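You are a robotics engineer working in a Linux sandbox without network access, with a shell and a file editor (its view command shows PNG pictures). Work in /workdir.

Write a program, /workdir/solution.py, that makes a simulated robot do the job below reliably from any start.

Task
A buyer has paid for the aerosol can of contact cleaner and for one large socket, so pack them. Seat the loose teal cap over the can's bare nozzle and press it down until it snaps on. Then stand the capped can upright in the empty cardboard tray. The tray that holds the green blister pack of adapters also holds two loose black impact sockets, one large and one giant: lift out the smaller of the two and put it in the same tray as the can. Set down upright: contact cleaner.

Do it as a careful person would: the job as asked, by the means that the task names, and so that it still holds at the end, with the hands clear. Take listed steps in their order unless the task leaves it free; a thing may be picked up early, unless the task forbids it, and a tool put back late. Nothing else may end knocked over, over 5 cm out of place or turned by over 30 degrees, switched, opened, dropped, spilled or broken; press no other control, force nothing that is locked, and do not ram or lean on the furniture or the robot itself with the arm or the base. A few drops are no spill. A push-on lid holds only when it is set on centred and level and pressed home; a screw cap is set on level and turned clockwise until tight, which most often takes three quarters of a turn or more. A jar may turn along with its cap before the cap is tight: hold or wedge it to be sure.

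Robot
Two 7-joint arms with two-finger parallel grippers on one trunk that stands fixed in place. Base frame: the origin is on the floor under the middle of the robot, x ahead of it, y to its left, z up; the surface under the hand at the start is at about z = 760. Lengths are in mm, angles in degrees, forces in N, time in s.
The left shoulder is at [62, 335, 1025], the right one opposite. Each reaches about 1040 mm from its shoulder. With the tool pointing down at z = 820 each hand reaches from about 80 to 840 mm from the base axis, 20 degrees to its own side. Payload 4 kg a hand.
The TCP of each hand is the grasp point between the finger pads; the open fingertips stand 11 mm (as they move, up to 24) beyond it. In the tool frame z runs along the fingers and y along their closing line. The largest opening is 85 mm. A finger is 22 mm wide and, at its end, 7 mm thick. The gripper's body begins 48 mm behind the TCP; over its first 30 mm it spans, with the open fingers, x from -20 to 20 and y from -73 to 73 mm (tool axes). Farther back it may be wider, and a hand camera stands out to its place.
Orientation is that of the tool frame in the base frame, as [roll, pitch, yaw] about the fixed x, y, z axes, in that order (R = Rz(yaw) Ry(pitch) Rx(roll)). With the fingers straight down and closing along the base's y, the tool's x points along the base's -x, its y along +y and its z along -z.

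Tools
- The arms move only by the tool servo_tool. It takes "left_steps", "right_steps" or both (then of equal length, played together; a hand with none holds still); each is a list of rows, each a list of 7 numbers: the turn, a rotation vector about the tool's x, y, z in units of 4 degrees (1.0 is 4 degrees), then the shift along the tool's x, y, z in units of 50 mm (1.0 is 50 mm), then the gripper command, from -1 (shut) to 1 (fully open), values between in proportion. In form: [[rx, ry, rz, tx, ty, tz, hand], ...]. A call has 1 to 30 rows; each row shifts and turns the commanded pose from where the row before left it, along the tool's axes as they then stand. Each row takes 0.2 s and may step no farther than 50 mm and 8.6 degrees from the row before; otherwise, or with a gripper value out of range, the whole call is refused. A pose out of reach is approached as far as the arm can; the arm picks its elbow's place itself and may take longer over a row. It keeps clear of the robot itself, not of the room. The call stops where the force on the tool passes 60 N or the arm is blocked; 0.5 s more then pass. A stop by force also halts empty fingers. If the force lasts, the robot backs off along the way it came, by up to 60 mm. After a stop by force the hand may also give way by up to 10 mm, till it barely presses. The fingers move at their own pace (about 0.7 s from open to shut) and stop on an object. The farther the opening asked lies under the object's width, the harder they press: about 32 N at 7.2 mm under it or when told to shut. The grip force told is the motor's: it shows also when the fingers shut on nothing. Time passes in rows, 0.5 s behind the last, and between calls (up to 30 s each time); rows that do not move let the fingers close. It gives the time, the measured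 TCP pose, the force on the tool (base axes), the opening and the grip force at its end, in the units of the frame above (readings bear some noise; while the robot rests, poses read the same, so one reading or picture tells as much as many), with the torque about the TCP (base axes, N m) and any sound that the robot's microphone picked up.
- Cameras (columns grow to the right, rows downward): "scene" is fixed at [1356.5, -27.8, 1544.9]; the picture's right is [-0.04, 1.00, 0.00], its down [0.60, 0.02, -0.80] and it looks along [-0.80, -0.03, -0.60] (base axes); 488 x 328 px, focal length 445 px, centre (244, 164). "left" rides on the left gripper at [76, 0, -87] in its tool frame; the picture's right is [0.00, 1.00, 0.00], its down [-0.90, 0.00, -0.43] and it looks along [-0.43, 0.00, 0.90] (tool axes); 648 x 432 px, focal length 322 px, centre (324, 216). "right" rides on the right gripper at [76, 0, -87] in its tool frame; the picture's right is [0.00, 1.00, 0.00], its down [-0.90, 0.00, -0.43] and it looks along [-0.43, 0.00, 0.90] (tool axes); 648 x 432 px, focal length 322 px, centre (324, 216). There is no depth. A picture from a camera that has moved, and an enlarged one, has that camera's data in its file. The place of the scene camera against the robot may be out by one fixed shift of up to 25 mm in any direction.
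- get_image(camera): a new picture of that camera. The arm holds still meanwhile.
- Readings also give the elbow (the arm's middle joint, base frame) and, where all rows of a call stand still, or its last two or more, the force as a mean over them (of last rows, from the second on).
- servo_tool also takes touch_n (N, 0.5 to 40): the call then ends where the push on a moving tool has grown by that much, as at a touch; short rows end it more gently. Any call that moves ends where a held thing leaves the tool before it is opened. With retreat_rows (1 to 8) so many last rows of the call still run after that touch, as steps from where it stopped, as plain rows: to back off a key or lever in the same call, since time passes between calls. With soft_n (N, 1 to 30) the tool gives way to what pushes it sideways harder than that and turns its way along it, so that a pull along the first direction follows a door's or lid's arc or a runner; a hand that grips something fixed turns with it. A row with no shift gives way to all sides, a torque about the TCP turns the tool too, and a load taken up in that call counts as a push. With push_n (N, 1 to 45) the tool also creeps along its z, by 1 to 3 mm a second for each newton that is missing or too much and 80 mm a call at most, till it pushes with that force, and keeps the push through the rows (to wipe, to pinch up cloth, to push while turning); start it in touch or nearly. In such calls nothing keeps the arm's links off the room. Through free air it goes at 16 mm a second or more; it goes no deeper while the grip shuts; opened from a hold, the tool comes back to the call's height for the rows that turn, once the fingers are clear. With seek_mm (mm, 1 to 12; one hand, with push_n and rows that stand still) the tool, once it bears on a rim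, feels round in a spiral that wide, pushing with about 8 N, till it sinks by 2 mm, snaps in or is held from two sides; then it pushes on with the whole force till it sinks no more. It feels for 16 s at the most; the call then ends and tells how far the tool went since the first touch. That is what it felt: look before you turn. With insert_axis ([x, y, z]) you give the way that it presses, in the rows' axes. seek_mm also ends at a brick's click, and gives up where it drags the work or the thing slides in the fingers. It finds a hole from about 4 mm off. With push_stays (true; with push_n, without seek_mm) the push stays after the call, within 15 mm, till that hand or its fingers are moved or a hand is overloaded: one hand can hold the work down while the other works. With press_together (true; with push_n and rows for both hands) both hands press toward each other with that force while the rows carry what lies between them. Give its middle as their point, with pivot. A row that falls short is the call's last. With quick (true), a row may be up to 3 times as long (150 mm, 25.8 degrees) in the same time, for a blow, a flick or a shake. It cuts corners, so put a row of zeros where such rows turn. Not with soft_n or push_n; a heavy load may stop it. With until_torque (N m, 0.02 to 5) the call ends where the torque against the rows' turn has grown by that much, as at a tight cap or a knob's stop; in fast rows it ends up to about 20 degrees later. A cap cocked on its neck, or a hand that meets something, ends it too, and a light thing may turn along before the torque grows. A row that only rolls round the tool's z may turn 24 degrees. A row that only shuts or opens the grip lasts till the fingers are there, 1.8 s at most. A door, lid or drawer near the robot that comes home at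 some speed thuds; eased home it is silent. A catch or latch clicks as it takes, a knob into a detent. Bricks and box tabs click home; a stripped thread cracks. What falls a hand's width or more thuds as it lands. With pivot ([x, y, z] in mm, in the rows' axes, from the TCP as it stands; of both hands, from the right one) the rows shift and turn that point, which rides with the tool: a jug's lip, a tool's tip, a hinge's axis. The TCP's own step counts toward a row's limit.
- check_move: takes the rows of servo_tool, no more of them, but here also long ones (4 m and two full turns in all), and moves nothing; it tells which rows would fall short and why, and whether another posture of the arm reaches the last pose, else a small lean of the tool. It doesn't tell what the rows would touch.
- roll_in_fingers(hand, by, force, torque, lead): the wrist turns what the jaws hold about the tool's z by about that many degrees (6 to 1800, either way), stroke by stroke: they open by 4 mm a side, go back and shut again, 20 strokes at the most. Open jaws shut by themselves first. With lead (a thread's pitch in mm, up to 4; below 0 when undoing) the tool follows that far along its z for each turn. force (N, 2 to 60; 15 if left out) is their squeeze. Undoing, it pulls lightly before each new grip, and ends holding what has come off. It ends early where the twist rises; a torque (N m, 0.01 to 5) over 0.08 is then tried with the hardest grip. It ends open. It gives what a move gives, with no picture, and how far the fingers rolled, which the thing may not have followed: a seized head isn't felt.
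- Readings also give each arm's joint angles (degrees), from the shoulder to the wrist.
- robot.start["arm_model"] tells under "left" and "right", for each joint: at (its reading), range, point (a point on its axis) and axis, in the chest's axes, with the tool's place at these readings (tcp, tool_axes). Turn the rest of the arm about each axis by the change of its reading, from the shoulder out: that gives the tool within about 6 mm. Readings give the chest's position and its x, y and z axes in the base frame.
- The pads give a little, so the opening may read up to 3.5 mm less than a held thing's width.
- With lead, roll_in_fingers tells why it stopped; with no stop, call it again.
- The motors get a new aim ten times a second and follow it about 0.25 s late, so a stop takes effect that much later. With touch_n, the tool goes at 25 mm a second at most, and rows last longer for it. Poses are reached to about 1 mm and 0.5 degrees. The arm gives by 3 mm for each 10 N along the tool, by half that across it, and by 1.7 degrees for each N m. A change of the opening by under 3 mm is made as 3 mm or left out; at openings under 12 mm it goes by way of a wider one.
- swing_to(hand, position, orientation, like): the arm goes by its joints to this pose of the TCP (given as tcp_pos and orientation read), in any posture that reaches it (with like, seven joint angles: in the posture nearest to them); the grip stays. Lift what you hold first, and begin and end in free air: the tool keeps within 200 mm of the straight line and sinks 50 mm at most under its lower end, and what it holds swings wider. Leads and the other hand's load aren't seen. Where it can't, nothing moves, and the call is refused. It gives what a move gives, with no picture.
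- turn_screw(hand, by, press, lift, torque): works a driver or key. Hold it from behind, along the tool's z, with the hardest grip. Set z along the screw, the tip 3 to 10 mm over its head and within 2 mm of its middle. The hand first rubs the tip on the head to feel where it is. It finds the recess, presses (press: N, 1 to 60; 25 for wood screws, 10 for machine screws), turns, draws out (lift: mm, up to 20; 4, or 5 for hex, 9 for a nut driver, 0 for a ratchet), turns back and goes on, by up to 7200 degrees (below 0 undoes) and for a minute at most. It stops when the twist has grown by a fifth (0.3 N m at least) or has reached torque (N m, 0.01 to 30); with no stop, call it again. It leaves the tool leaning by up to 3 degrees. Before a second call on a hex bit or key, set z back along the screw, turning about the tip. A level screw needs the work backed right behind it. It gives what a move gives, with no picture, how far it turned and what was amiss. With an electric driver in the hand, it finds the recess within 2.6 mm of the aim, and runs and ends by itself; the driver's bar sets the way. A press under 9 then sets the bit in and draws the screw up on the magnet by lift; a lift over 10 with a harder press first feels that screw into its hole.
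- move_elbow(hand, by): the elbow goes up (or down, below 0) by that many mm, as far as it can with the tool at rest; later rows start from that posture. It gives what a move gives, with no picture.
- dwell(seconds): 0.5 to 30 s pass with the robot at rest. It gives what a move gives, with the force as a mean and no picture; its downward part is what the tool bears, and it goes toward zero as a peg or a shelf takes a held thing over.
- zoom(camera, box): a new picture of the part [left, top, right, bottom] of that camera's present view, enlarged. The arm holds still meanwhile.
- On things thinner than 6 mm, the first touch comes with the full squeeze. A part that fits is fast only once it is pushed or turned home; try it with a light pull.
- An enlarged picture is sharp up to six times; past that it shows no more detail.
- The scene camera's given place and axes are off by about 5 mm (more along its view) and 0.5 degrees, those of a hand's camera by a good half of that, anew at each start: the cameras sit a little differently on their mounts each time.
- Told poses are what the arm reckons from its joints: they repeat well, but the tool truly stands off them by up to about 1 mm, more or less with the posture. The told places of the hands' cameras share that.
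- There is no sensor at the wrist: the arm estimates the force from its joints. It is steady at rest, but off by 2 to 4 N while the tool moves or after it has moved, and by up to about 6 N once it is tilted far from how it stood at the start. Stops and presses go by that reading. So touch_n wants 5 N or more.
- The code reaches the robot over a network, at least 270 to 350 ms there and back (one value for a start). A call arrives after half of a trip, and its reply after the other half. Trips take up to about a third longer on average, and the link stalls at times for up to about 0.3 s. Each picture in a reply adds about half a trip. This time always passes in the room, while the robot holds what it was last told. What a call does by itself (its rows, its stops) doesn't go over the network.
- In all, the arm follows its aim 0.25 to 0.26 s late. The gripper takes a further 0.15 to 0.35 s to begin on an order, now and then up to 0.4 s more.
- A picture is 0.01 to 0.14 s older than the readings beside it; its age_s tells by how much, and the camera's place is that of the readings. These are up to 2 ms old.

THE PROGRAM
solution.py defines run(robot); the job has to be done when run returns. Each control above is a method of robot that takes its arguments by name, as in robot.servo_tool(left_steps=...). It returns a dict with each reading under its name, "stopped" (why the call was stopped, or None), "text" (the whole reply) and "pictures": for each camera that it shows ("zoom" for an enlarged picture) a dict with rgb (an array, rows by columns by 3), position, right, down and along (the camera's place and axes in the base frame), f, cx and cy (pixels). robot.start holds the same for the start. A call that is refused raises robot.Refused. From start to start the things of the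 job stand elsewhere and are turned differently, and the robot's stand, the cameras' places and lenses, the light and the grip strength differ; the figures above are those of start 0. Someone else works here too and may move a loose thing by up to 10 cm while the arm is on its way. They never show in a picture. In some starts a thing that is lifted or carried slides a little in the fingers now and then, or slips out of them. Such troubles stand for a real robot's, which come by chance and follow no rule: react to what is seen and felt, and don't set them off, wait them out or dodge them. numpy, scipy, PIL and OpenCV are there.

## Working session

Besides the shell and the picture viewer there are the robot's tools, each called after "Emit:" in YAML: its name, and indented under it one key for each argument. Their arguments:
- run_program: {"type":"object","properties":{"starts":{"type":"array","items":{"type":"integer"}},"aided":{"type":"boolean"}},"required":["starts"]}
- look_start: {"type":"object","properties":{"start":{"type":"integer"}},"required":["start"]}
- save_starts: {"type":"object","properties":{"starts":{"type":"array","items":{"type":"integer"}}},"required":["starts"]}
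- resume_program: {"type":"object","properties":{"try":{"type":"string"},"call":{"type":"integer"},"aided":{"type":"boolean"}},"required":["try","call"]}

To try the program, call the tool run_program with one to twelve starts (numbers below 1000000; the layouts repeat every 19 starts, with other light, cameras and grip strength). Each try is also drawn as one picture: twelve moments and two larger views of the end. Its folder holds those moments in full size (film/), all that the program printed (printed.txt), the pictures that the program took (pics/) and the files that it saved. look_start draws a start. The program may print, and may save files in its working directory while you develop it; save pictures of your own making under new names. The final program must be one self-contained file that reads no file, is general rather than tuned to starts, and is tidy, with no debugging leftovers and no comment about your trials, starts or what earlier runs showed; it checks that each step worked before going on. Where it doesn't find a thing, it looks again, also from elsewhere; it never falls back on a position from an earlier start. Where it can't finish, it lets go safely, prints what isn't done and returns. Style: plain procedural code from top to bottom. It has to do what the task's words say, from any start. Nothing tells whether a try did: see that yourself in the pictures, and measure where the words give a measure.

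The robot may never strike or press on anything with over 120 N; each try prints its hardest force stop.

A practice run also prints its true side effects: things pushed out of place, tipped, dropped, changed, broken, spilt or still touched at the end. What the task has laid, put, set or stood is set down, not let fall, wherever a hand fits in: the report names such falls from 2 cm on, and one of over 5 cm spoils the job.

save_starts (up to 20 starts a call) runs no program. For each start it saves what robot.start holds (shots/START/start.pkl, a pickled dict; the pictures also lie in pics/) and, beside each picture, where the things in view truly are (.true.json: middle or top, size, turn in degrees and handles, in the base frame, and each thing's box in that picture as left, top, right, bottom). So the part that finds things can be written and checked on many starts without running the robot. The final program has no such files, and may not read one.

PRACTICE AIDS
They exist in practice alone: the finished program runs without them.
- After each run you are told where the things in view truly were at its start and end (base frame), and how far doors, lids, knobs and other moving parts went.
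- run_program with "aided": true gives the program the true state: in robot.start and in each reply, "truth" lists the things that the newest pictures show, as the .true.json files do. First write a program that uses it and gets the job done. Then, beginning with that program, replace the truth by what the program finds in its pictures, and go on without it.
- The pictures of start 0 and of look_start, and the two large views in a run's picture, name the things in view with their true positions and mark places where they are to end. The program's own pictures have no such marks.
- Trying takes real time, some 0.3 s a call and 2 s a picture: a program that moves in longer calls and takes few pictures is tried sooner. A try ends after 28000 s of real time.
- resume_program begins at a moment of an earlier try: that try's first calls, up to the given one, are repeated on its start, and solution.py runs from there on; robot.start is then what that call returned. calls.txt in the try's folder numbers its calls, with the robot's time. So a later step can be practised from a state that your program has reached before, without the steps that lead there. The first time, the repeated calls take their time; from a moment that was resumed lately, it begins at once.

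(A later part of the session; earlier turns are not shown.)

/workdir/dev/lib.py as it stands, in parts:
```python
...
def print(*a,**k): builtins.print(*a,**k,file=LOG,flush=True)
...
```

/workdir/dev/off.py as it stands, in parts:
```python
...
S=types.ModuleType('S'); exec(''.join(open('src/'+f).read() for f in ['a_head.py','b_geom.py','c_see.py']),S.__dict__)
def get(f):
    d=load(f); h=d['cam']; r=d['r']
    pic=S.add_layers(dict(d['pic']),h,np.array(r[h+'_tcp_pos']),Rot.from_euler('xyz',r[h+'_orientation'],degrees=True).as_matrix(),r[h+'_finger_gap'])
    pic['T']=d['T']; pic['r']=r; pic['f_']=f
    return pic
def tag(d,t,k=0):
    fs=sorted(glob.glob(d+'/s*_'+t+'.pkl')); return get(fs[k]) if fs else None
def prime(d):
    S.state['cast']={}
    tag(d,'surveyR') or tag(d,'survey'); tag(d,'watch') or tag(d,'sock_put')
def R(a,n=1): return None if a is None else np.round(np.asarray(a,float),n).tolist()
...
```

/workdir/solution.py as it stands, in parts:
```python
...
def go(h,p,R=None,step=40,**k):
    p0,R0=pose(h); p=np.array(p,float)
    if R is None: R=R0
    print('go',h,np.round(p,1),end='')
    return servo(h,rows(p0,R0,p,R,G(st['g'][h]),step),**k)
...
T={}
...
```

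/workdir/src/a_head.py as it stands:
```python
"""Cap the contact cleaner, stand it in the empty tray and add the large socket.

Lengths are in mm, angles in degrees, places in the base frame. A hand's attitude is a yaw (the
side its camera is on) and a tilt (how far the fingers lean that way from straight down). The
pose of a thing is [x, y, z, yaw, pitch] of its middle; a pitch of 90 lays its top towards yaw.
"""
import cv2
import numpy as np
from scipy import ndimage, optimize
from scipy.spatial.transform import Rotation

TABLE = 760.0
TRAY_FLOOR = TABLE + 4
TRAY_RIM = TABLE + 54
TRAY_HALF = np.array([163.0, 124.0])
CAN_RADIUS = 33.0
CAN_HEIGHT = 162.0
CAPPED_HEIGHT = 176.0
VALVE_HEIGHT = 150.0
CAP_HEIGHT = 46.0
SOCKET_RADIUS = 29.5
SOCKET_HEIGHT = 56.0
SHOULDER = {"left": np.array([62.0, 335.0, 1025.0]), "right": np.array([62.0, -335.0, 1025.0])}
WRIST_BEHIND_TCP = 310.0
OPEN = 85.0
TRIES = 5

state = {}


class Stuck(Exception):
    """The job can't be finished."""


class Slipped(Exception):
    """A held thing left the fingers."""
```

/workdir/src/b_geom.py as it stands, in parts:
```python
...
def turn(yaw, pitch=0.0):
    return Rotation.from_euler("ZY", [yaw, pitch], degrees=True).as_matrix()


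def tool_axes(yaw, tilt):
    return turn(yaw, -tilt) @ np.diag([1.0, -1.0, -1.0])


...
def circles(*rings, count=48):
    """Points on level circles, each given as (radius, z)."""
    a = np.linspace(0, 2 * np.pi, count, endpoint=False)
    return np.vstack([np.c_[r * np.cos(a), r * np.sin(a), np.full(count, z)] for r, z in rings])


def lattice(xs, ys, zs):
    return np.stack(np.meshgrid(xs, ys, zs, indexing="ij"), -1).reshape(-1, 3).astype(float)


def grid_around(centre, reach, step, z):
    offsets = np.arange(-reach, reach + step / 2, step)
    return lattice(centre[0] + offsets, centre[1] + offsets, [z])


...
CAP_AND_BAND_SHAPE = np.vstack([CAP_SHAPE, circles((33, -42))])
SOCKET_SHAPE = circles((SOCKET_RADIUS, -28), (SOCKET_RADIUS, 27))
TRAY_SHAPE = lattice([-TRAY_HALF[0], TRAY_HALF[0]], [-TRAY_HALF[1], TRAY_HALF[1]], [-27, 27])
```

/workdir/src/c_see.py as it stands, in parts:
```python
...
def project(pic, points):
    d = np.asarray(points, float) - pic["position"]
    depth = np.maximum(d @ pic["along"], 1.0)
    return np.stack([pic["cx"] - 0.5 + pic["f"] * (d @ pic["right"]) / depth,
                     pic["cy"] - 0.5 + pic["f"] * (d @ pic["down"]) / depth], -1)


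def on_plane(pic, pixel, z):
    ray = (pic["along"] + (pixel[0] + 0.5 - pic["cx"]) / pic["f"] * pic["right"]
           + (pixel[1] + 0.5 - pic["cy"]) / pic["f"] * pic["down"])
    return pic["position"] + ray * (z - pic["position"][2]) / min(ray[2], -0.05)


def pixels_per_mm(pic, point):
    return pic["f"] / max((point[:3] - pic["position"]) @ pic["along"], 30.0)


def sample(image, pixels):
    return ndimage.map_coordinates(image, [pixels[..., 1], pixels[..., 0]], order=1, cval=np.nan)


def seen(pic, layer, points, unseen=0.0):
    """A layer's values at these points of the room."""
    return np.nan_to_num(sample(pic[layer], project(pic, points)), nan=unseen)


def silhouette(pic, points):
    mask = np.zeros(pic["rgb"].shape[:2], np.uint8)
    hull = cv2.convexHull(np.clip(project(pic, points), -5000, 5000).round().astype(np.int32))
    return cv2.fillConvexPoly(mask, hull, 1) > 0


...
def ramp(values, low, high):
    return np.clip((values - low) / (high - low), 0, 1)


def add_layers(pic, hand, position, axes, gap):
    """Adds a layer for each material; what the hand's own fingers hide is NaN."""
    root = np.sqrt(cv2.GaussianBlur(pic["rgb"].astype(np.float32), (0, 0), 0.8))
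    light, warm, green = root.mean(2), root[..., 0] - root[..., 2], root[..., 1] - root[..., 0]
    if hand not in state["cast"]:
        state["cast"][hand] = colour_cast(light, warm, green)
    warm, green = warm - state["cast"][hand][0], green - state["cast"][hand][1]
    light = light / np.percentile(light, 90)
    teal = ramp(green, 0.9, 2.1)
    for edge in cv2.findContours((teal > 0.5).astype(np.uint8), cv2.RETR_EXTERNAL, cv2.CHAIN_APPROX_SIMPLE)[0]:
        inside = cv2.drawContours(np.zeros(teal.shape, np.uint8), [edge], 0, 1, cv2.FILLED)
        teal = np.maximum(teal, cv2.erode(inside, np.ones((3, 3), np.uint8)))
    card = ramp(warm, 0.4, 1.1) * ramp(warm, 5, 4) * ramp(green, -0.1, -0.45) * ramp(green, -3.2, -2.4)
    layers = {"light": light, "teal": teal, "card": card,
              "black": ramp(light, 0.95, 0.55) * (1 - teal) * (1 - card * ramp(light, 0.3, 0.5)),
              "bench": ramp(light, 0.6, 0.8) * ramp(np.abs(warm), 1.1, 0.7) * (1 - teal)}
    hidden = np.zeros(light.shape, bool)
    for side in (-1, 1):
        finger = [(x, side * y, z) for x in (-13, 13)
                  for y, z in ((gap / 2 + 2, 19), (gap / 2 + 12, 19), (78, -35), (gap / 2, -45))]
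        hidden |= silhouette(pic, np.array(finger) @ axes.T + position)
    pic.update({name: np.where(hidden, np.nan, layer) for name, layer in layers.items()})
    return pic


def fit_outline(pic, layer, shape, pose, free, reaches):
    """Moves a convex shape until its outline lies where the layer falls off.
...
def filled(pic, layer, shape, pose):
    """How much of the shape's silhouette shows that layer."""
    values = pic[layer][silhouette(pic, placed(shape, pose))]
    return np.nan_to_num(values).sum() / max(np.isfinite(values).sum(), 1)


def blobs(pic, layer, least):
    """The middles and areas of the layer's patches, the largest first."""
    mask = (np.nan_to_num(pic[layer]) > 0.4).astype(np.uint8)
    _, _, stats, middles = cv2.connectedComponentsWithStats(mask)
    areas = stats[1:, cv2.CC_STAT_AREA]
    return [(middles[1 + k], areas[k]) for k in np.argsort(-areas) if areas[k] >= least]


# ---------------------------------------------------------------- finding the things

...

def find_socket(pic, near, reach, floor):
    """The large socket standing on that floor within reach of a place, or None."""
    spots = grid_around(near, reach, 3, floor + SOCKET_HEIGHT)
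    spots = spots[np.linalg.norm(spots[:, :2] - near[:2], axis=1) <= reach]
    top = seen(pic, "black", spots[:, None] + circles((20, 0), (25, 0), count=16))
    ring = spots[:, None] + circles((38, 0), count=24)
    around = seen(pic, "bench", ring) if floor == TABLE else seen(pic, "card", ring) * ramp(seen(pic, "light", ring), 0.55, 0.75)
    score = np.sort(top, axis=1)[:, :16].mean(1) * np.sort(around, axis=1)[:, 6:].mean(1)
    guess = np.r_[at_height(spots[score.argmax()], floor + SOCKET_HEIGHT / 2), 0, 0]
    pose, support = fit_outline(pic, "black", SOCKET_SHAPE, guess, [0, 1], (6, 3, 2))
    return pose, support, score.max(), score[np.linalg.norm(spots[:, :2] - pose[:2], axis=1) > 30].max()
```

View /workdir/dev/t.png

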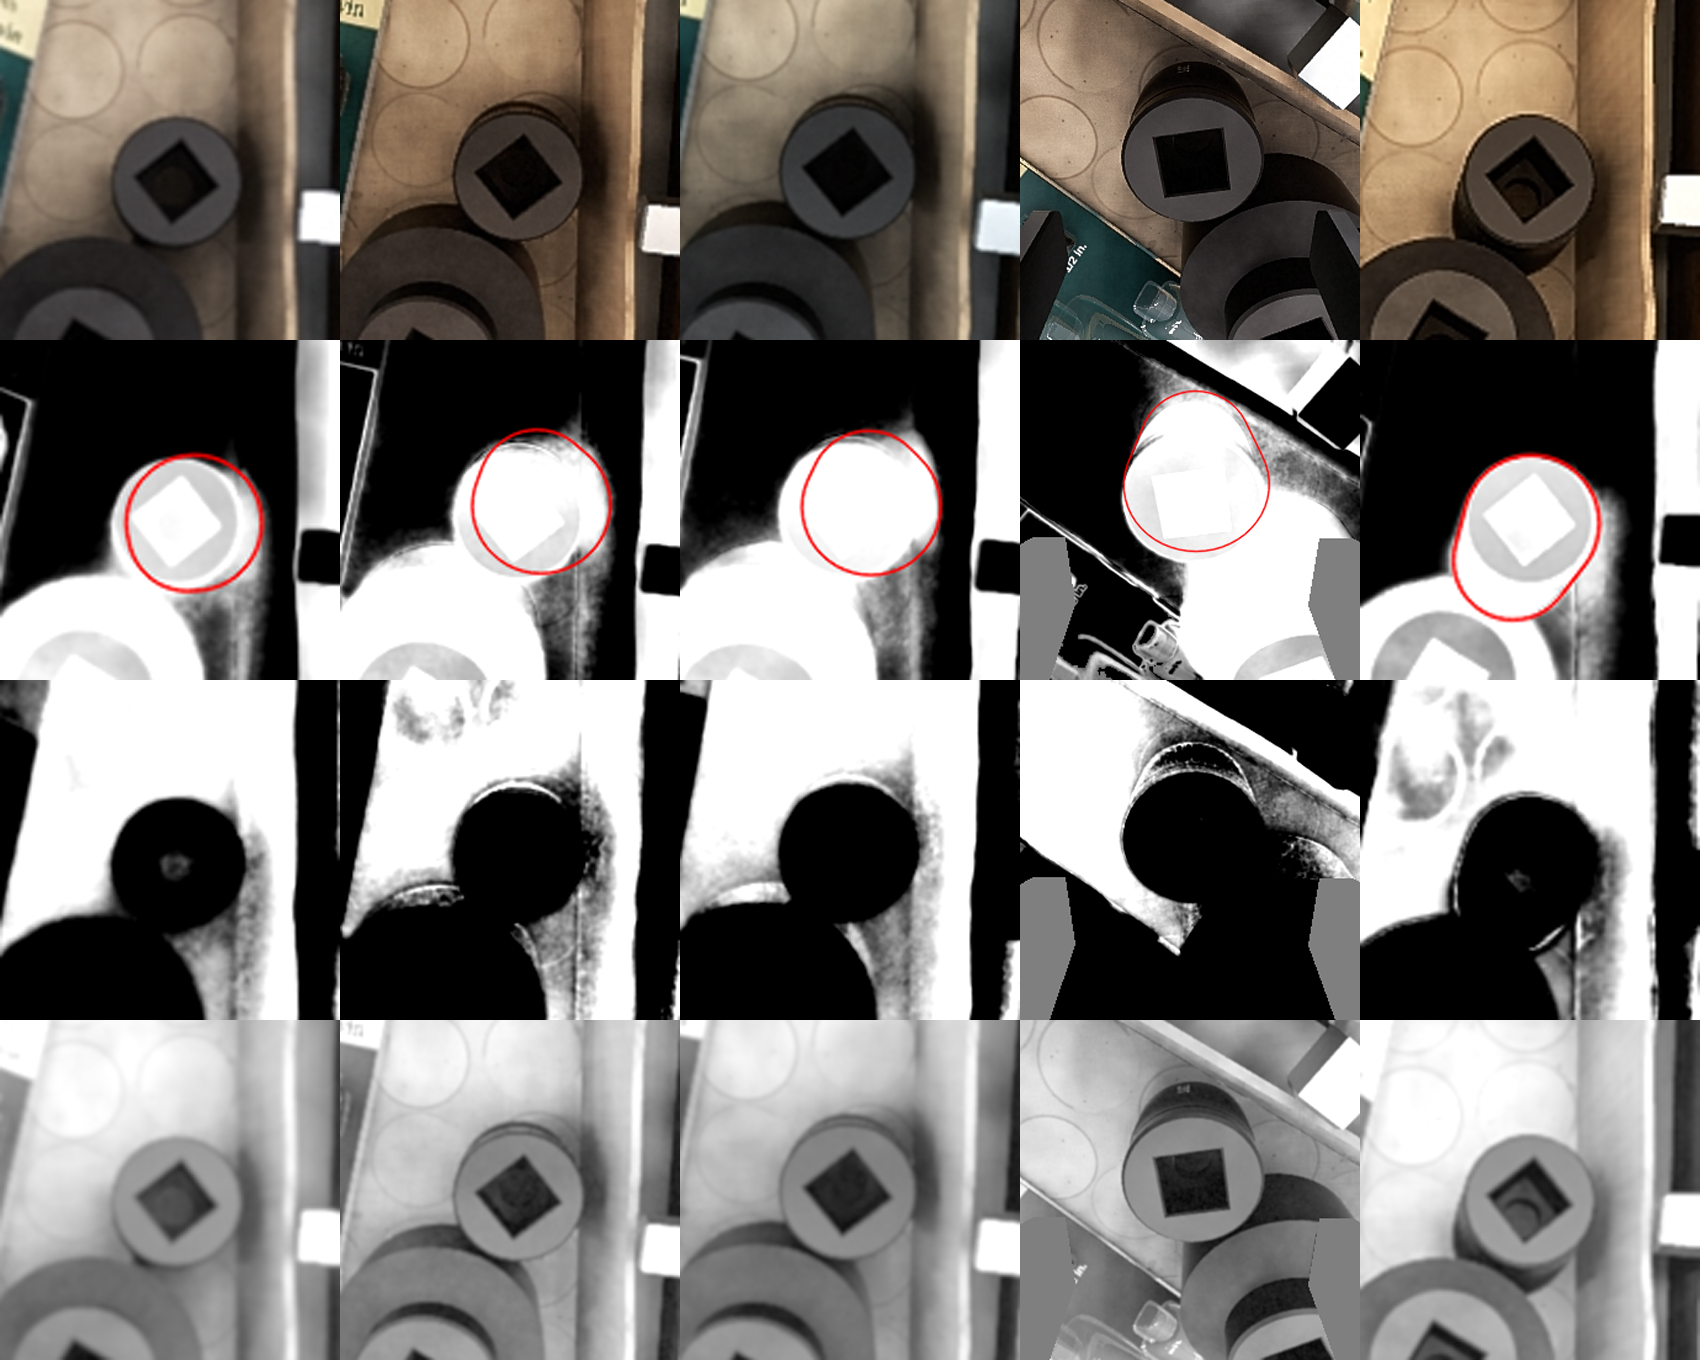

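```bash
cd /workdir && python - <<'E'
s=open('src/b_geom.py').read()
s=s.replace('''SOCKET_SHAPE = circles((SOCKET_RADIUS, -28), (SOCKET_RADIUS, 27))
''','''DRIVE_HOLE_SHAPE = lattice([-13.3, 13.3], [-13.3, 13.3], [SOCKET_HEIGHT / 2])
''')
open('src/b_geom.py','w').write(s)
s=open('src/c_see.py').read()
s=s.replace('''layers = {"light": light, "teal": teal,''','''layers = {"light": light, "dark": -2 * np.log(light + 0.05), "teal": teal,''')
a=s.index('def find_socket')
s=s[:a]+'''def find_socket(pic, near, reach, floor, ground):
    """The large socket within reach of a place, by its square hole and the ground round it."""
    spots = grid_around(near, reach, 2, floor + SOCKET_HEIGHT)
    spots = spots[(np.linalg.norm(spots[:, :2] - near[:2], axis=1) <= reach) & (seen(pic, "light", spots, 1) < 0.95)]
    ring = spots[:, None] + circles((42, 0), count=24)
    on_ground = (seen(pic, ground, ring) * ramp(seen(pic, "light", ring), 0.55, 0.75)).mean(1)
    spots, on_ground = spots[on_ground > 0.2], on_ground[on_ground > 0.2]
    if len(spots) == 0:
        return None
    best, best_score = None, 0.0
    for yaw in range(0, 90, 15):
        inside, outside = (spots[:, None] + np.vstack([lattice([x], [-7, 0, 7], [0]) @ turn(yaw + side).T
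                                                       for side in (0, 90, 180, 270)]) for x in (10.5, 17))
        score = np.sort(seen(pic, "dark", inside) - seen(pic, "dark", outside, 9), axis=1)[:, :5].mean(1)
        if score.max() > best_score:
            best, best_score, g = np.r_[spots[score.argmax()] - [0, 0, SOCKET_HEIGHT / 2], yaw, 0], score.max(), on_ground[score.argmax()]
    if best is None:
        return None
    pose, support = fit_outline(pic, "dark", DRIVE_HOLE_SHAPE, best, [0, 1, 3], (3, 2))
    return pose, support, best_score, g


'''
open('src/c_see.py','w').write(s)
E
cat > dev/t1.py <<'E'
from off import *
ims=[]
for d in sorted(glob.glob('runs/00[56]_*')):
    prime(d); print(d[-7:],end=' ')
    for t,fl,g in [('surveyL',764,'card'),('sock_hi',764,'card'),('sock_lo',764,'card'),('sock2_hi',760,'bench'),('sock_put',760,'bench'),('end',764,'card')]:
        p=tag(d,t)
        if p is None: continue
        o=S.find_socket(p,p['T']['sock']['c']+[0,50,0],300 if fl==764 else 120,fl,g)
        if o is None: print(None,end=' | '); continue
        c,*s=o; print(R(c[:2]-p['T']['sock']['c'][:2]),*R(s,2),end=' | ')
        if t=='sock_lo': print('z',R(S.fit_outline(p,'dark',S.DRIVE_HOLE_SHAPE,c,[0,1,2,3],(2,2))[0][2]),end=' ')
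    p=tag(d,'surveyL'); m,a=S.blobs(p,'teal',100)[0]; print('pack',R(S.on_plane(p,m,840)[:2]-p['T']['sock']['c'][:2],0),int(a/S.pixels_per_mm(p,S.on_plane(p,m,840))**2),end=' ')
    o=S.find_socket(p,p['T']['heavy']['c'],170,764,'card'); print('heavy',o and R(o[1:],2))
E
python dev/t1.py
```

```text
_start0 [-3.9, 0.3] 1.0 1.23 0.53 | [-87.6, 42.0] 1.0 2.79 0.34 | [-1.5, -1.4] 0.98 2.08 0.27 | z 782.8 [0.9, 1.7] 1.0 2.17 1.0 | [-1.6, 0.2] 0.96 2.23 0.7 | [0.9, 0.8] 1.0 2.04 0.94 | pack [-24.0, 162.0] 20568 heavy [0.72, 0.4, 0.26]
_start1 [-3.3, -1.2] 1.0 1.24 0.5 | [-90.6, 41.7] 1.0 2.52 0.33 | [-2.7, 1.4] 1.0 2.08 0.29 | z 784.2 [-2.9, -1.7] 1.0 1.74 1.0 | [-3.4, 1.5] 1.0 2.22 0.71 | [-3.3, -0.8] 1.0 1.68 0.94 | pack [-8.0, 155.0] 15086 heavy [0.63, 0.34, 0.32]
start10 [-1.7, -0.7] 1.0 1.2 0.56 | [-90.0, 42.5] 1.0 2.64 0.33 | [-2.3, -0.5] 1.0 2.28 0.33 | z 789.2 [1.7, -2.9] 1.0 1.72 1.0 | [-0.9, -1.0] 1.0 2.38 0.75 | [-0.1, -2.9] 1.0 1.78 0.98 | pack [-7.0, 154.0] 15815 heavy [0.43, 0.62, 0.35]
start11 [6.2, -0.2] 1.0 1.09 0.45 | [-82.7, 43.1] 0.98 2.55 0.36 | [3.0, -5.7] 0.99 2.32 0.39 | z 788.2 [-2.7, -3.5] 1.0 1.78 1.0 | [4.2, -4.3] 1.0 2.44 0.82 | [-4.2, -2.2] 1.0 1.6 0.96 | pack [-23.0, 166.0] 26630 heavy [0.4, 0.2, 0.42]
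_start2 [-4.7, -3.7] 1.0 0.96 0.57 | [-89.8, 39.7] 1.0 2.57 0.37 | [-3.5, -0.1] 0.98 2.11 0.34 | z 785.9 [4.5, 0.1] 1.0 1.82 1.0 | [-3.2, -0.7] 1.0 2.25 0.78 | [4.5, -1.9] 1.0 1.73 0.97 | pack [-35.0, 156.0] 26664 heavy [0.47, 0.24, 0.2]
_start3 [2.0, 0.2] 1.0 1.66 0.48 | [-86.3, 44.7] 1.0 2.57 0.34 | [2.2, -0.3] 1.0 2.35 0.31 | z 790.0 [-6.3, -0.8] 1.0 1.59 1.0 | [2.8, -0.4] 1.0 2.39 0.75 | [-6.5, 2.3] 1.0 1.62 0.95 | pack [-12.0, 162.0] 21153 heavy [0.53, 0.25, 0.2]
_start4 [-3.9, 2.1] 1.0 1.33 0.57 | [-92.3, 45.1] 0.98 2.7 0.32 | [-0.2, 2.6] 1.0 2.67 0.26 | z 792.5 [1.0, -2.7] 1.0 1.74 1.0 | [0.0, 3.1] 1.0 2.34 0.87 | [-0.8, -2.0] 1.0 1.68 0.96 | pack [-24.0, 162.0] 20268 heavy [0.6, 0.42, 0.27]
_start5 [-1.0, -1.7] 1.0 1.12 0.55 | [-89.7, 41.2] 1.0 2.57 0.33 | [-1.3, -1.7] 1.0 2.29 0.4 | z 789.4 [0.3, -1.1] 1.0 1.55 1.0 | [-1.2, -1.3] 1.0 2.43 0.77 | [-0.6, -0.9] 1.0 1.49 0.99 | pack [-22.0, 161.0] 21937 heavy [0.69, 0.38, 0.2]
_start6 [-2.7, 0.8] 1.0 1.2 0.62 | [-91.0, 43.4] 1.0 2.6 0.34 | [-1.9, 1.6] 0.99 2.4 0.34 | z 788.1 [-0.6, -0.8] 1.0 1.78 1.0 | [-1.5, 1.7] 1.0 2.4 0.78 | [-0.5, -1.3] 1.0 1.71 0.93 | pack [-17.0, 161.0] 16345 heavy [0.58, 0.65, 0.25]
_start7 [-1.5, 1.6] 1.0 1.28 0.56 | [-88.7, 45.5] 1.0 2.61 0.36 | [1.5, 0.4] 1.0 2.39 0.35 | z 788.6 [0.0, 0.1] 1.0 1.73 1.0 | [1.0, 1.6] 1.0 2.52 0.8 | [0.8, -0.2] 1.0 1.67 0.97 | pack [-30.0, 165.0] 24093 heavy [0.66, 0.38, 0.23]
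_start8 [0.1, 0.3] 1.0 1.43 0.49 | [-91.9, 46.2] 1.0 2.7 0.3 | [1.3, 1.3] 1.0 2.45 0.31 | z 794.5 [1.7, 0.3] 1.0 1.91 1.0 | [1.7, 1.5] 1.0 2.51 0.71 | [1.0, -0.6] 1.0 1.88 0.92 | pack [-7.0, 164.0] 13567 heavy [0.46, 0.66, 0.25]
_start9 [1.6, 0.4] 1.0 1.19 0.54 | [-88.3, 44.7] 1.0 2.56 0.3 | [1.2, -3.5] 1.0 2.33 0.35 | z 792.6 [7.3, 157.3] 0.57 0.33 0.3 | [-44.8, 67.1] 0.48 0.34 0.38 | [211.7, 102.2] 0.56 0.26 0.27 | pack [-25.0, 166.0] 26869 heavy [0.41, 0.22, 0.25]
```

```bash
cd /workdir && grep -h -o "\] *el [0-9]* .*" runs/00[68]*/log.txt | sed 's/\] *el [0-9]* //' | sed 's/[0-9.]\+/N/g' | sort | uniq -c | sort -rn | head; grep -n "lid\|grip right" runs/008_start13/log.txt | head -20; cat > dev/obs.py <<'E'
from off import *
def cam(p,yaw,tilt):
    A=S.tool_axes(yaw,tilt); return dict(position=np.array(p)+A@[76,0,-87],right=A@[0,1,0],down=A@[-.903,0,-.43],along=A@[-.43,0,.903],f=322,cx=324,cy=216)
for p,yaw,tilt in [((600,90,1100),-90,50),((600,110,1120),-85,55),((580,110,1130),-82,57)]:
    c=cam(p,yaw,tilt); w=np.array(p)-310*S.tool_axes(yaw,tilt)[:,2]; print(p,yaw,tilt,'wrist',np.linalg.norm(w-S.SHOULDER['left']).round())
    for n,P in [('far tray',[[1040,-507,814],[714,-507,814],[1040,-259,760]]),('near tray',[[587,-136,760],[913,-136,760]]),('band',[[410,-85,880],[629,-74,880],[653,-411,880],[450,-450,880]]),('cap',[[460,-350,783],[460,-250,783]])]:
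        print('   ',n,S.project(c,P).round().astype(int).tolist())
E
python dev/obs.py
```

```text
    532  
     16 stopped in row N (right hand): the force on the tool changed by as much as was asked; the commanded pose now  
     11  snap
      8 stopped in row N (right hand): the force on the tool changed by as much as was asked; the commanded pose now l 
      7 stopped in row N (left hand): the force on the tool changed by as much as was asked; the commanded pose now li 
      2 stopped in row N (right hand): the held thing left the tool; the commanded pose is now the measured one 
      2 stopped in row N (left hand): the force on the tool changed by as much as was asked; the commanded pose now l 
      1 stopped in row N (right hand): the held thing left the tool; the commanded pose is now the measured one thud
4:grip right 74   t 18.4 [500.1, -280.0, 1100.1] F [-2.3, 1.1, 0.4] gap 74.1 0.0 J [-16   2 -26 100   6  53 -12] el 1445  
7:grip right 85   t 26.1 [560.0, -200.0, 1039.6] F [-0.6, -0.3, -0.7] gap 85.1 0.1 J [  15   29    0   69    0   82 -104] el 1393  
11:grip right 58   t 33.3 [460.0, -251.0, 784.2] F [0.4, -0.1, 1.2] gap 62.1 8.6 J [  8  36  -4 113   5  31 -76] el 1364  
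14:      MOVED lid [ 459. -251.  783.] -> [ 354. -105.  973.] tilt 0 yaw -14.0
17:         before (3, 0) lid [414.0, -84.0, 949.0] 0 [  1.   0. -11.]
20:         after lid [412.0, -84.0, 914.0] 0 [  0.   1. -10.]
22:      MOVED lid [ 354. -105.  973.] -> [411. -85. 950.] tilt 0 yaw -14.0
25:         before (0, 5) lid [413.0, -79.0, 950.0] 0 [  1.   1. -10.]
28:         after lid [412.0, -81.0, 914.0] 1 [  0.   1. -11.]
32:         before (-7, 0) lid [405.0, -84.0, 950.0] 0 [  0.   0. -10.]
35:         after lid [407.0, -83.0, 915.0] 1 [  0.   0. -10.]
39:         before (0, -9) lid [411.0, -93.0, 949.0] 0 [ -0.   0. -10.]
42:         after lid [411.0, -92.0, 915.0] 0 [  0.   0. -10.]
48:         pressed lid [413.0, -87.0, 913.0] 0 [-3. -1.  6.]
49:grip right 85   t 79.8 [415.9, -85.7, 906.8] F [-0.7, -0.4, 0.5] gap 85.1 0.1 J [ 19  27 -22 102  13  53 -27] el 1401  
51:      MOVED lid [411. -85. 950.] -> [412. -86. 912.] tilt 0 yaw -14.0
53:{'stopped': None, 'text': 'right hand would fall short: row 2, 3, 4 (row 2: joint 4 at its end (1 is at the shoulder); short by 26.0 mm and 1.0 degrees; no clear posture reaches the last pose from here)', 'right hand would fall short': 'row 2, 3, 4 (row 2: joint 4 at its end (1 is at the shoulder); short by 26.0 mm and 1.0 degrees; no clear posture reaches the last pose from here)', 'truth': [{'name': 'contact cleaner can', 'centre': [413.0, -87.0, 841.0], 'size': [66.0, 66.0, 162.0], 'yaw': -79.0, 'tilt': 0, 'foot_top_z': [760.0, 921.0]}, {'name': 'sold tray', 'top': [750.0, -260.0, 764.0], 'size': [180.0, 278.0], 'yaw': -90.0}, {'name': 'large impact socket', 'centre': [587.0, 325.0, 792.0], 'size': [60.0, 60.0, 56.0], 'yaw': -52.0, 'tilt': 0, 'foot_top_z': [764.0, 820.0]}, {'name': 'lid', 'centre': [412.0, -86.0, 912.0], 'size': [66.0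, 66.0, 46.0], 'yaw': -14.0, 'tilt': 0, 'foot_top_z': [889.0, 935.0]}, {'name': 'impact socket', 'centre': [430.0, 86.0, 794.0], 'size': [58.0, 58.0, 60.0], 'yaw': -34.0, 'tilt': 0, 'foot_top_z': [764.0, 824.0]}, {'name': 'impact socket', 'centre': [520.0, 105.0, 796.0], 'size': [60.0, 60.0, 64.0], 'yaw': -4.0, 'tilt': 0, 'foot_top_z': [764.0, 828.0]}, {'name': 'drive adapter', 'centre': [637.0, 201.0, 827.0], 'size': [56.0, 33.0, 31.0], 'yaw': -6.0, 'tilt': 24, 'foot_top_z': [802.0, 852.0]}, {'name': 'sliding head', 'centre': [567.0, 233.0, 838.0], 'moves': 'slides', 'axis': [-0.99, 0.1, -0.04], 'now': 0.0, 'shut_open': [-171.0, 197.0]}, {'name': 'sliding t-bar', 'centre': [554.0, 234.0, 838.0], 'size': [428.0, 18.0, 18.0], 'yaw': 175.0, 'tilt': 6, 'foot_top_z': [818.0, 857.0]}, {'name': 'impact socket', 'centre': [613.0, 74.0, 794.0], 'size': [60.0, 60.0, 60.0], 'yaw': -57.0, 'tilt': 0, 'foot_top_z': [764.0, 824.0]}, {'name': 'impact socket', 'centre': [637.0, 136.0, 794.0], 'size': [56.0, 56.0, 60.0], 'yaw': -26.0, 'tilt': 0, 'foot_top_z': [764.0, 824.0]}, {'name': 'impact socket', 'centre': [547.0, 166.0, 795.0], 'size': [56.0, 56.0, 62.0], 'yaw': -17.0, 'tilt': 0, 'foot_top_z': [764.0, 826.0]}, {'name': 'socket', 'centre': [418.0, 161.0, 794.0], 'size': [62.0, 62.0, 60.0], 'yaw': -21.0, 'tilt': 0, 'foot_top_z': [764.0, 824.0]}, {'name': 'impact socket', 'centre': [699.0, 63.0, 794.0], 'size': [55.0, 55.0, 60.0], 'yaw': -71.0, 'tilt': 0, 'foot_top_z': [764.0, 824.0]}, {'name': 'impact socket', 'centre': [598.0, 186.0, 790.0], 'size': [47.0, 47.0, 52.0], 'yaw': -59.0, 'tilt': 0, 'foot_top_z': [764.0, 816.0]}, {'name': 'impact socket', 'centre': [707.0, 130.0, 791.0], 'size': [52.0, 52.0, 55.0], 'yaw': -55.0, 'tilt': 0, 'foot_top_z': [764.0, 819.0]}], 'pictures': {}}
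58:          lid [412.0, -86.0, 912.0] 0 [-2.  5. 60.]
59:grip right 50   t 93.3 [413.1, -90.6, 851.7] F [-2.1, 2.5, -0.2] gap 65.5 25.5 J [-53  86 -67 131 -16   0 119] el 1059  
61:          lid [413.0, -86.0, 912.0] 0 [-0.  5. 60.]
(600, 90, 1100) -90 50 wrist 604.0
    far tray [[95, 11], [264, 11], [73, 133]]
    near tray [[332, 195], [128, 195]]
    band [[483, 185], [299, 193], [291, 9], [414, -6]]
    cap [[401, 84], [407, 128]]
(600, 110, 1120) -85 55 wrist 584.0
    far tray [[146, 38], [295, 46], [114, 141]]
    near tray [[344, 213], [156, 199]]
    band [[486, 211], [313, 206], [319, 45], [432, 38]]
    cap [[416, 117], [419, 157]]
(580, 110, 1130) -82 57 wrist 555.0
    far tray [[161, 49], [302, 61], [124, 146]]
    near tray [[339, 225], [159, 203]]
    band [[476, 229], [306, 216], [324, 62], [434, 58]]
    cap [[416, 134], [417, 173]]
```

```bash
cd /workdir && cat > src/a_head.py <<'E'
"""Cap the contact cleaner, stand it in the empty tray and add the large socket.

Lengths are in mm, angles in degrees, places in the base frame. A hand's attitude is a yaw (the
side its camera is on) and a tilt (how far the fingers lean that way from straight down). The
pose of a thing is [x, y, z, yaw, pitch] of its middle; a pitch of 90 lays its top towards yaw.
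"""
import cv2
import numpy as np
from scipy import ndimage, optimize
from scipy.spatial.transform import Rotation

TABLE = 760.0
TRAY_FLOOR = TABLE + 4
TRAY_RIM = TABLE + 54
TRAY_HALF = np.array([163.0, 124.0])
CLUTTER_TOP = TABLE + 100
TRAVEL_HEIGHT = TABLE + 225

CAN_RADIUS = 33.0
CAN_HEIGHT = 162.0
VALVE_HEIGHT = 150.0
SEAT_HEIGHT = 130.0
CAP_HEIGHT = 46.0
SOCKET_HEIGHT = 56.0

SHOULDER = {"left": np.array([62.0, 335.0, 1025.0]), "right": np.array([62.0, -335.0, 1025.0])}
WRIST_BEHIND_TCP = 310.0
OPEN = 85.0
LOOK_TILT = 25.0
SIDE_TILT = 70.0
TRIES = 6

state = {}


class Missed(Exception):
    """A step went wrong in a way that a fresh look and another try may mend."""


class Stuck(Exception):
    """The job can't be finished."""


E
cat > src/b_geom.py <<'E'
# ---------------------------------------------------------------- geometry

def wrap(angle):
    return (angle + 180) % 360 - 180


def unit(yaw):
    return np.array([np.cos(np.radians(yaw)), np.sin(np.radians(yaw)), 0.0])


def heading(hand, place):
    return np.degrees(np.arctan2(place[1] - SHOULDER[hand][1], place[0] - SHOULDER[hand][0]))


def apart(a, b):
    return np.hypot(a[..., 0] - b[..., 0], a[..., 1] - b[..., 1])


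def at_height(place, z):
    return np.array([place[0], place[1], z])


def turn(yaw, pitch=0.0):
    return Rotation.from_euler("ZY", [yaw, pitch], degrees=True).as_matrix()


def tool_axes(yaw, tilt):
    return turn(yaw, -tilt) @ np.diag([1.0, -1.0, -1.0])


def placed(shape, pose):
    return shape @ turn(pose[3], pose[4]).T + pose[:3]


def circles(*rings, count=48):
    """Points on level circles, each given as (radius, z)."""
    a = np.linspace(0, 2 * np.pi, count, endpoint=False)
    return np.vstack([np.c_[r * np.cos(a), r * np.sin(a), np.full(count, z)] for r, z in rings])


def lattice(xs, ys, zs):
    return np.stack(np.meshgrid(xs, ys, zs, indexing="ij"), -1).reshape(-1, 3).astype(float)


def disc_around(centre, reach, step, z):
    offsets = np.arange(-reach, reach + step / 2, step)
    spots = lattice(centre[0] + offsets, centre[1] + offsets, [z])
    return spots[apart(spots, centre) <= reach]


CAP_SHAPE = circles((33, -23), (33, 18), (31.8, 21.5), (28, 23))
SQUEEZED_CAP_SHAPE = CAP_SHAPE * [0.97, 0.97, 1]
CAP_AND_BAND_SHAPE = np.vstack([CAP_SHAPE, circles((33, -42))])
DRIVE_HOLE_SHAPE = lattice([-13.1, 13.1], [-13.1, 13.1], [SOCKET_HEIGHT / 2])
TRAY_SHAPE = lattice([-TRAY_HALF[0], TRAY_HALF[0]], [-TRAY_HALF[1], TRAY_HALF[1]], [-27, 27])
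GRIPPER_SHAPE = np.vstack([lattice([-11, 11], [-54, 54], [17, -20]),
                           lattice([-20, 20], [-73, -40, 40, 73], [-30, -55, -85]),
                           lattice([-55, 65, 101], [-20, 0, 20], [-80, -118]),
                           circles((45, -100), (45, -140), (45, -180), count=12)])


def wrist_reach(hand, position, yaw, tilt):
    """How far the wrist is from the shoulder with the tool at this pose."""
    return np.linalg.norm(position - WRIST_BEHIND_TCP * tool_axes(yaw, tilt)[:, 2] - SHOULDER[hand])


def room_beside_can(can, position, yaw, tilt):
    """The least distance between the standing can and the gripper at this pose."""
    body = GRIPPER_SHAPE @ tool_axes(yaw, tilt).T + position
    return np.maximum(apart(body, can) - CAN_RADIUS, body[:, 2] - TRAY_FLOOR - SEAT_HEIGHT - CAP_HEIGHT).min()


def outside_tray(tray, place):
    """How far a place lies outside the tray's rim; below zero inside it."""
    return (np.abs(turn(tray[3]).T @ (place[:3] - tray[:3]))[:2] - TRAY_HALF).max()


E
python - <<'E'
s=open('/workdir/src/c_see.py').read()
a=s.index('# ---------------------------------------------------------------- finding')
s=s[:a]
s=s.replace('''              "black": ramp(light, 0.95, 0.55) * (1 - teal) * (1 - card * ramp(light, 0.3, 0.5)),
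''','''              "brown": ramp(warm, 0.2, 0.6),
''')
s+='''def room_on(pic, layer, points, own=None):
    """How far these points lie inside (above zero) or outside the layer, as seen from above.

    own is the outline of a thing that stands there and doesn't count as in the way.
    """
    clear = np.nan_to_num(pic[layer]) > 0.5
    if own is not None:
        clear |= silhouette(pic, own)
    clear = cv2.medianBlur(clear.astype(np.uint8), 5)
    depth = cv2.distanceTransform(clear, cv2.DIST_L2, 5) - cv2.distanceTransform(1 - clear, cv2.DIST_L2, 5)
    scale = pixels_per_mm(pic, points.reshape(-1, 3).mean(0))
    return np.nan_to_num(sample(depth, project(pic, points))) / scale


# ---------------------------------------------------------------- finding the things

def find_cap(pic, floor):
    """The level cap whose rim is at that height, or None."""
    z = floor + CAP_HEIGHT / 2
    best, best_support = None, 0.55
    for middle, area in blobs(pic, "teal", 200)[:6]:
        guess = np.r_[on_plane(pic, middle, z), 0, 0]
        if not 0.6 < area / max(silhouette(pic, placed(CAP_SHAPE, guess)).sum(), 1) < 2.2:
            continue
        pose, _ = fit_outline(pic, "teal", CAP_SHAPE, guess, [0, 1], (30, 15))
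        pose, support = fit_outline(pic, "teal", CAP_SHAPE, pose, [0, 1, 2], (6, 3))
        right_size = abs(pose[2] - z) < 0.1 * (pic["position"][2] - z)
        if right_size and support > best_support and filled(pic, "teal", CAP_SHAPE, pose) > 0.8:
            best, best_support = np.r_[on_plane(pic, project(pic, pose[:3]), z), 0, 0], support
    return best


def find_held_cap(pic, shape, expected):
    """The cap between the fingers, at its expected pose or slid down from there, or None."""
    teal, visible = np.nan_to_num(pic["teal"]) > 0.5, np.isfinite(pic["teal"])

    def overlap(pose):
        mask = silhouette(pic, placed(shape, pose)) & visible
        return (mask & teal).sum() / max((mask | teal).sum(), 1)

    guess = max((expected - [0, 0, slide, 0, 0] for slide in range(0, 90, 5)), key=overlap)
    pose, support = fit_outline(pic, "teal", shape, guess, [0, 1, 2, 4], (10, 6, 3, 2))
    return pose if support > 0.3 and overlap(pose) > 0.6 else None


def find_bare_can(pic):
    """The foot of the standing can, from the teal band under its steel shoulder, or None."""
    front, around = np.linspace(-60, 60, 9), [0, 90, 180, 270]
    best, best_score = None, 0.5
    for middle, _ in blobs(pic, "teal", 15)[:12]:
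        spots = disc_around(on_plane(pic, middle, TABLE + 118), 51, 3, TABLE)
        toward = np.arctan2(pic["position"][1] - spots[:, 1], pic["position"][0] - spots[:, 0])

        def arc(layer, radius, height, angles):
            a = toward[:, None] + np.radians(angles)
            ring = np.stack([radius * np.cos(a), radius * np.sin(a), np.full(a.shape, height)], -1)
            return seen(pic, layer, spots[:, None] + ring, 0.5).mean(1)

        score = (arc("teal", 33, 122, front) - arc("teal", 31, 135, front) - arc("teal", 33, 80, front)
                 - arc("teal", 44, 120, [-90, 90]) - arc("teal", 12, VALVE_HEIGHT, around)
                 + 0.5 * arc("light", 4, CAN_HEIGHT, around) - 0.5 * arc("light", 33, 6, front))
        if score.max() > best_score:
            best, best_score = spots[score.argmax()], score.max()
    return best


def find_valve(pic, near):
    """The foot of the can, from the bright ring round its nozzle seen from above, or None."""
    for reach, step in ((50, 1.0), (1.5, 0.25)):
        spots = disc_around(near, reach, step, TABLE + VALVE_HEIGHT)
        groove, ring, dome = (seen(pic, "light", spots[:, None] + circles((r, 0), count=24))
                              for r in (12.4, 14.8, 18.5))
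        score = np.median(np.minimum(ring - groove, ring - dome), axis=1) + (ring - groove).mean(1) / 4
        near = spots[score.argmax()]
    return at_height(near, TABLE) if score.max() > 0.12 else None


def find_tray(pic, near, reach, least_bare):
    """The cardboard tray within reach of a place that shows this share of bare card, or None."""
    floor = lattice(np.linspace(-150, 150, 11), np.linspace(-112, 112, 11), [0])
    border = np.vstack([lattice([-195, 195], np.linspace(-100, 100, 5), [0]),
                        lattice(np.linspace(-140, 140, 7), [-150, 150], [0])])
    spots = disc_around(near, reach, 12, (TABLE + TRAY_RIM) / 2)
    best, best_score = None, -np.inf
    for yaw in range(-90, 90, 10):
        score = (seen(pic, "card", spots[:, None] + floor @ turn(yaw).T, 0.3).mean(1)
                 - 0.3 * seen(pic, "card", spots[:, None] + border @ turn(yaw).T, 0.5).mean(1))
        if score.max() > best_score:
            best, best_score = np.r_[spots[score.argmax()], yaw, 0], score.max()
    pose, support = fit_outline(pic, "card", TRAY_SHAPE, best, [0, 1, 3], (25, 15, 8, 6))
    return pose if support > 0.4 and filled(pic, "card", TRAY_SHAPE, pose) > least_bare else None


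def find_pack(pic):
    """The middle of the green blister pack, or None."""
    for middle, area in blobs(pic, "teal", 500)[:1]:
        place = on_plane(pic, middle, TABLE + 80)
        if area / pixels_per_mm(pic, place) ** 2 > 7000:
            return place
    return None


def find_socket(pic, near, reach, ground):
    """The large socket standing on that ground, "card" or "bench", near a place, or None.

    It is told by its square hole. The giant one has no ground so close to its hole, and the
    sockets of the next tray stand on dark, oily card.
    """
    floor = TABLE if ground == "bench" else TRAY_FLOOR
    spots = disc_around(near, reach, 2, floor + SOCKET_HEIGHT)
    spots = spots[seen(pic, "light", spots, 1) < 0.95]
    close, wide = (spots[:, None] + circles((radius, 0), count=24) for radius in (33, 42))
    light_ground = seen(pic, ground, wide) * ramp(seen(pic, "light", wide), 0.55, 0.75)
    spots = spots[(seen(pic, ground, close).mean(1) > 0.25) & (light_ground.mean(1) > 0.2)]
    best, best_score = None, 0.6
    for yaw in range(0, 90, 15) if len(spots) else ():
        sides = [turn(yaw + side).T for side in (0, 90, 180, 270)]
        inside, outside = (spots[:, None] + np.vstack([lattice([x], [-7, 0, 7], [0]) @ side for side in sides])
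                           for x in (10.3, 16.5))
        score = np.sort(seen(pic, "dark", inside) - seen(pic, "dark", outside, 9), axis=1)[:, :5].mean(1)
        if score.max() > best_score:
            best, best_score = np.r_[at_height(spots[score.argmax()], floor + SOCKET_HEIGHT / 2), yaw, 0], score.max()
    if best is None:
        return None
    pose, _ = fit_outline(pic, "dark", DRIVE_HOLE_SHAPE, best, [0, 1, 3], (3,))
    pose, support = fit_outline(pic, "dark", DRIVE_HOLE_SHAPE, pose, [0, 1, 3], (2,))
    return pose if support > 0.8 else None


'''
open('/workdir/src/c_see.py','w').write(s)
E
cat > src/d_arm.py <<'E'
# ---------------------------------------------------------------- moving the arms

def call(control, **arguments):
    reply = state["reading"] = control(**arguments)
    state["snapped"] |= "snap" in str(reply.get("heard"))
    return reply


def tcp(hand):
    return np.array(state["reading"][hand + "_tcp_pos"], float)


def axes_of(hand):
    return Rotation.from_euler("xyz", state["reading"][hand + "_orientation"], degrees=True).as_matrix()


def gap_of(hand):
    return state["reading"][hand + "_finger_gap"]


def attitude(hand):
    """The hand's yaw, within half a turn of the way the arm points, and its tilt."""
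    axes, ahead = axes_of(hand), heading(hand, tcp(hand))
    yaw = ahead + wrap(np.degrees(np.arctan2(axes[0, 1], -axes[1, 1])) - ahead)
    return yaw, np.degrees(np.arctan2(axes[:, 2] @ unit(yaw), -axes[2, 2]))


def take(hand):
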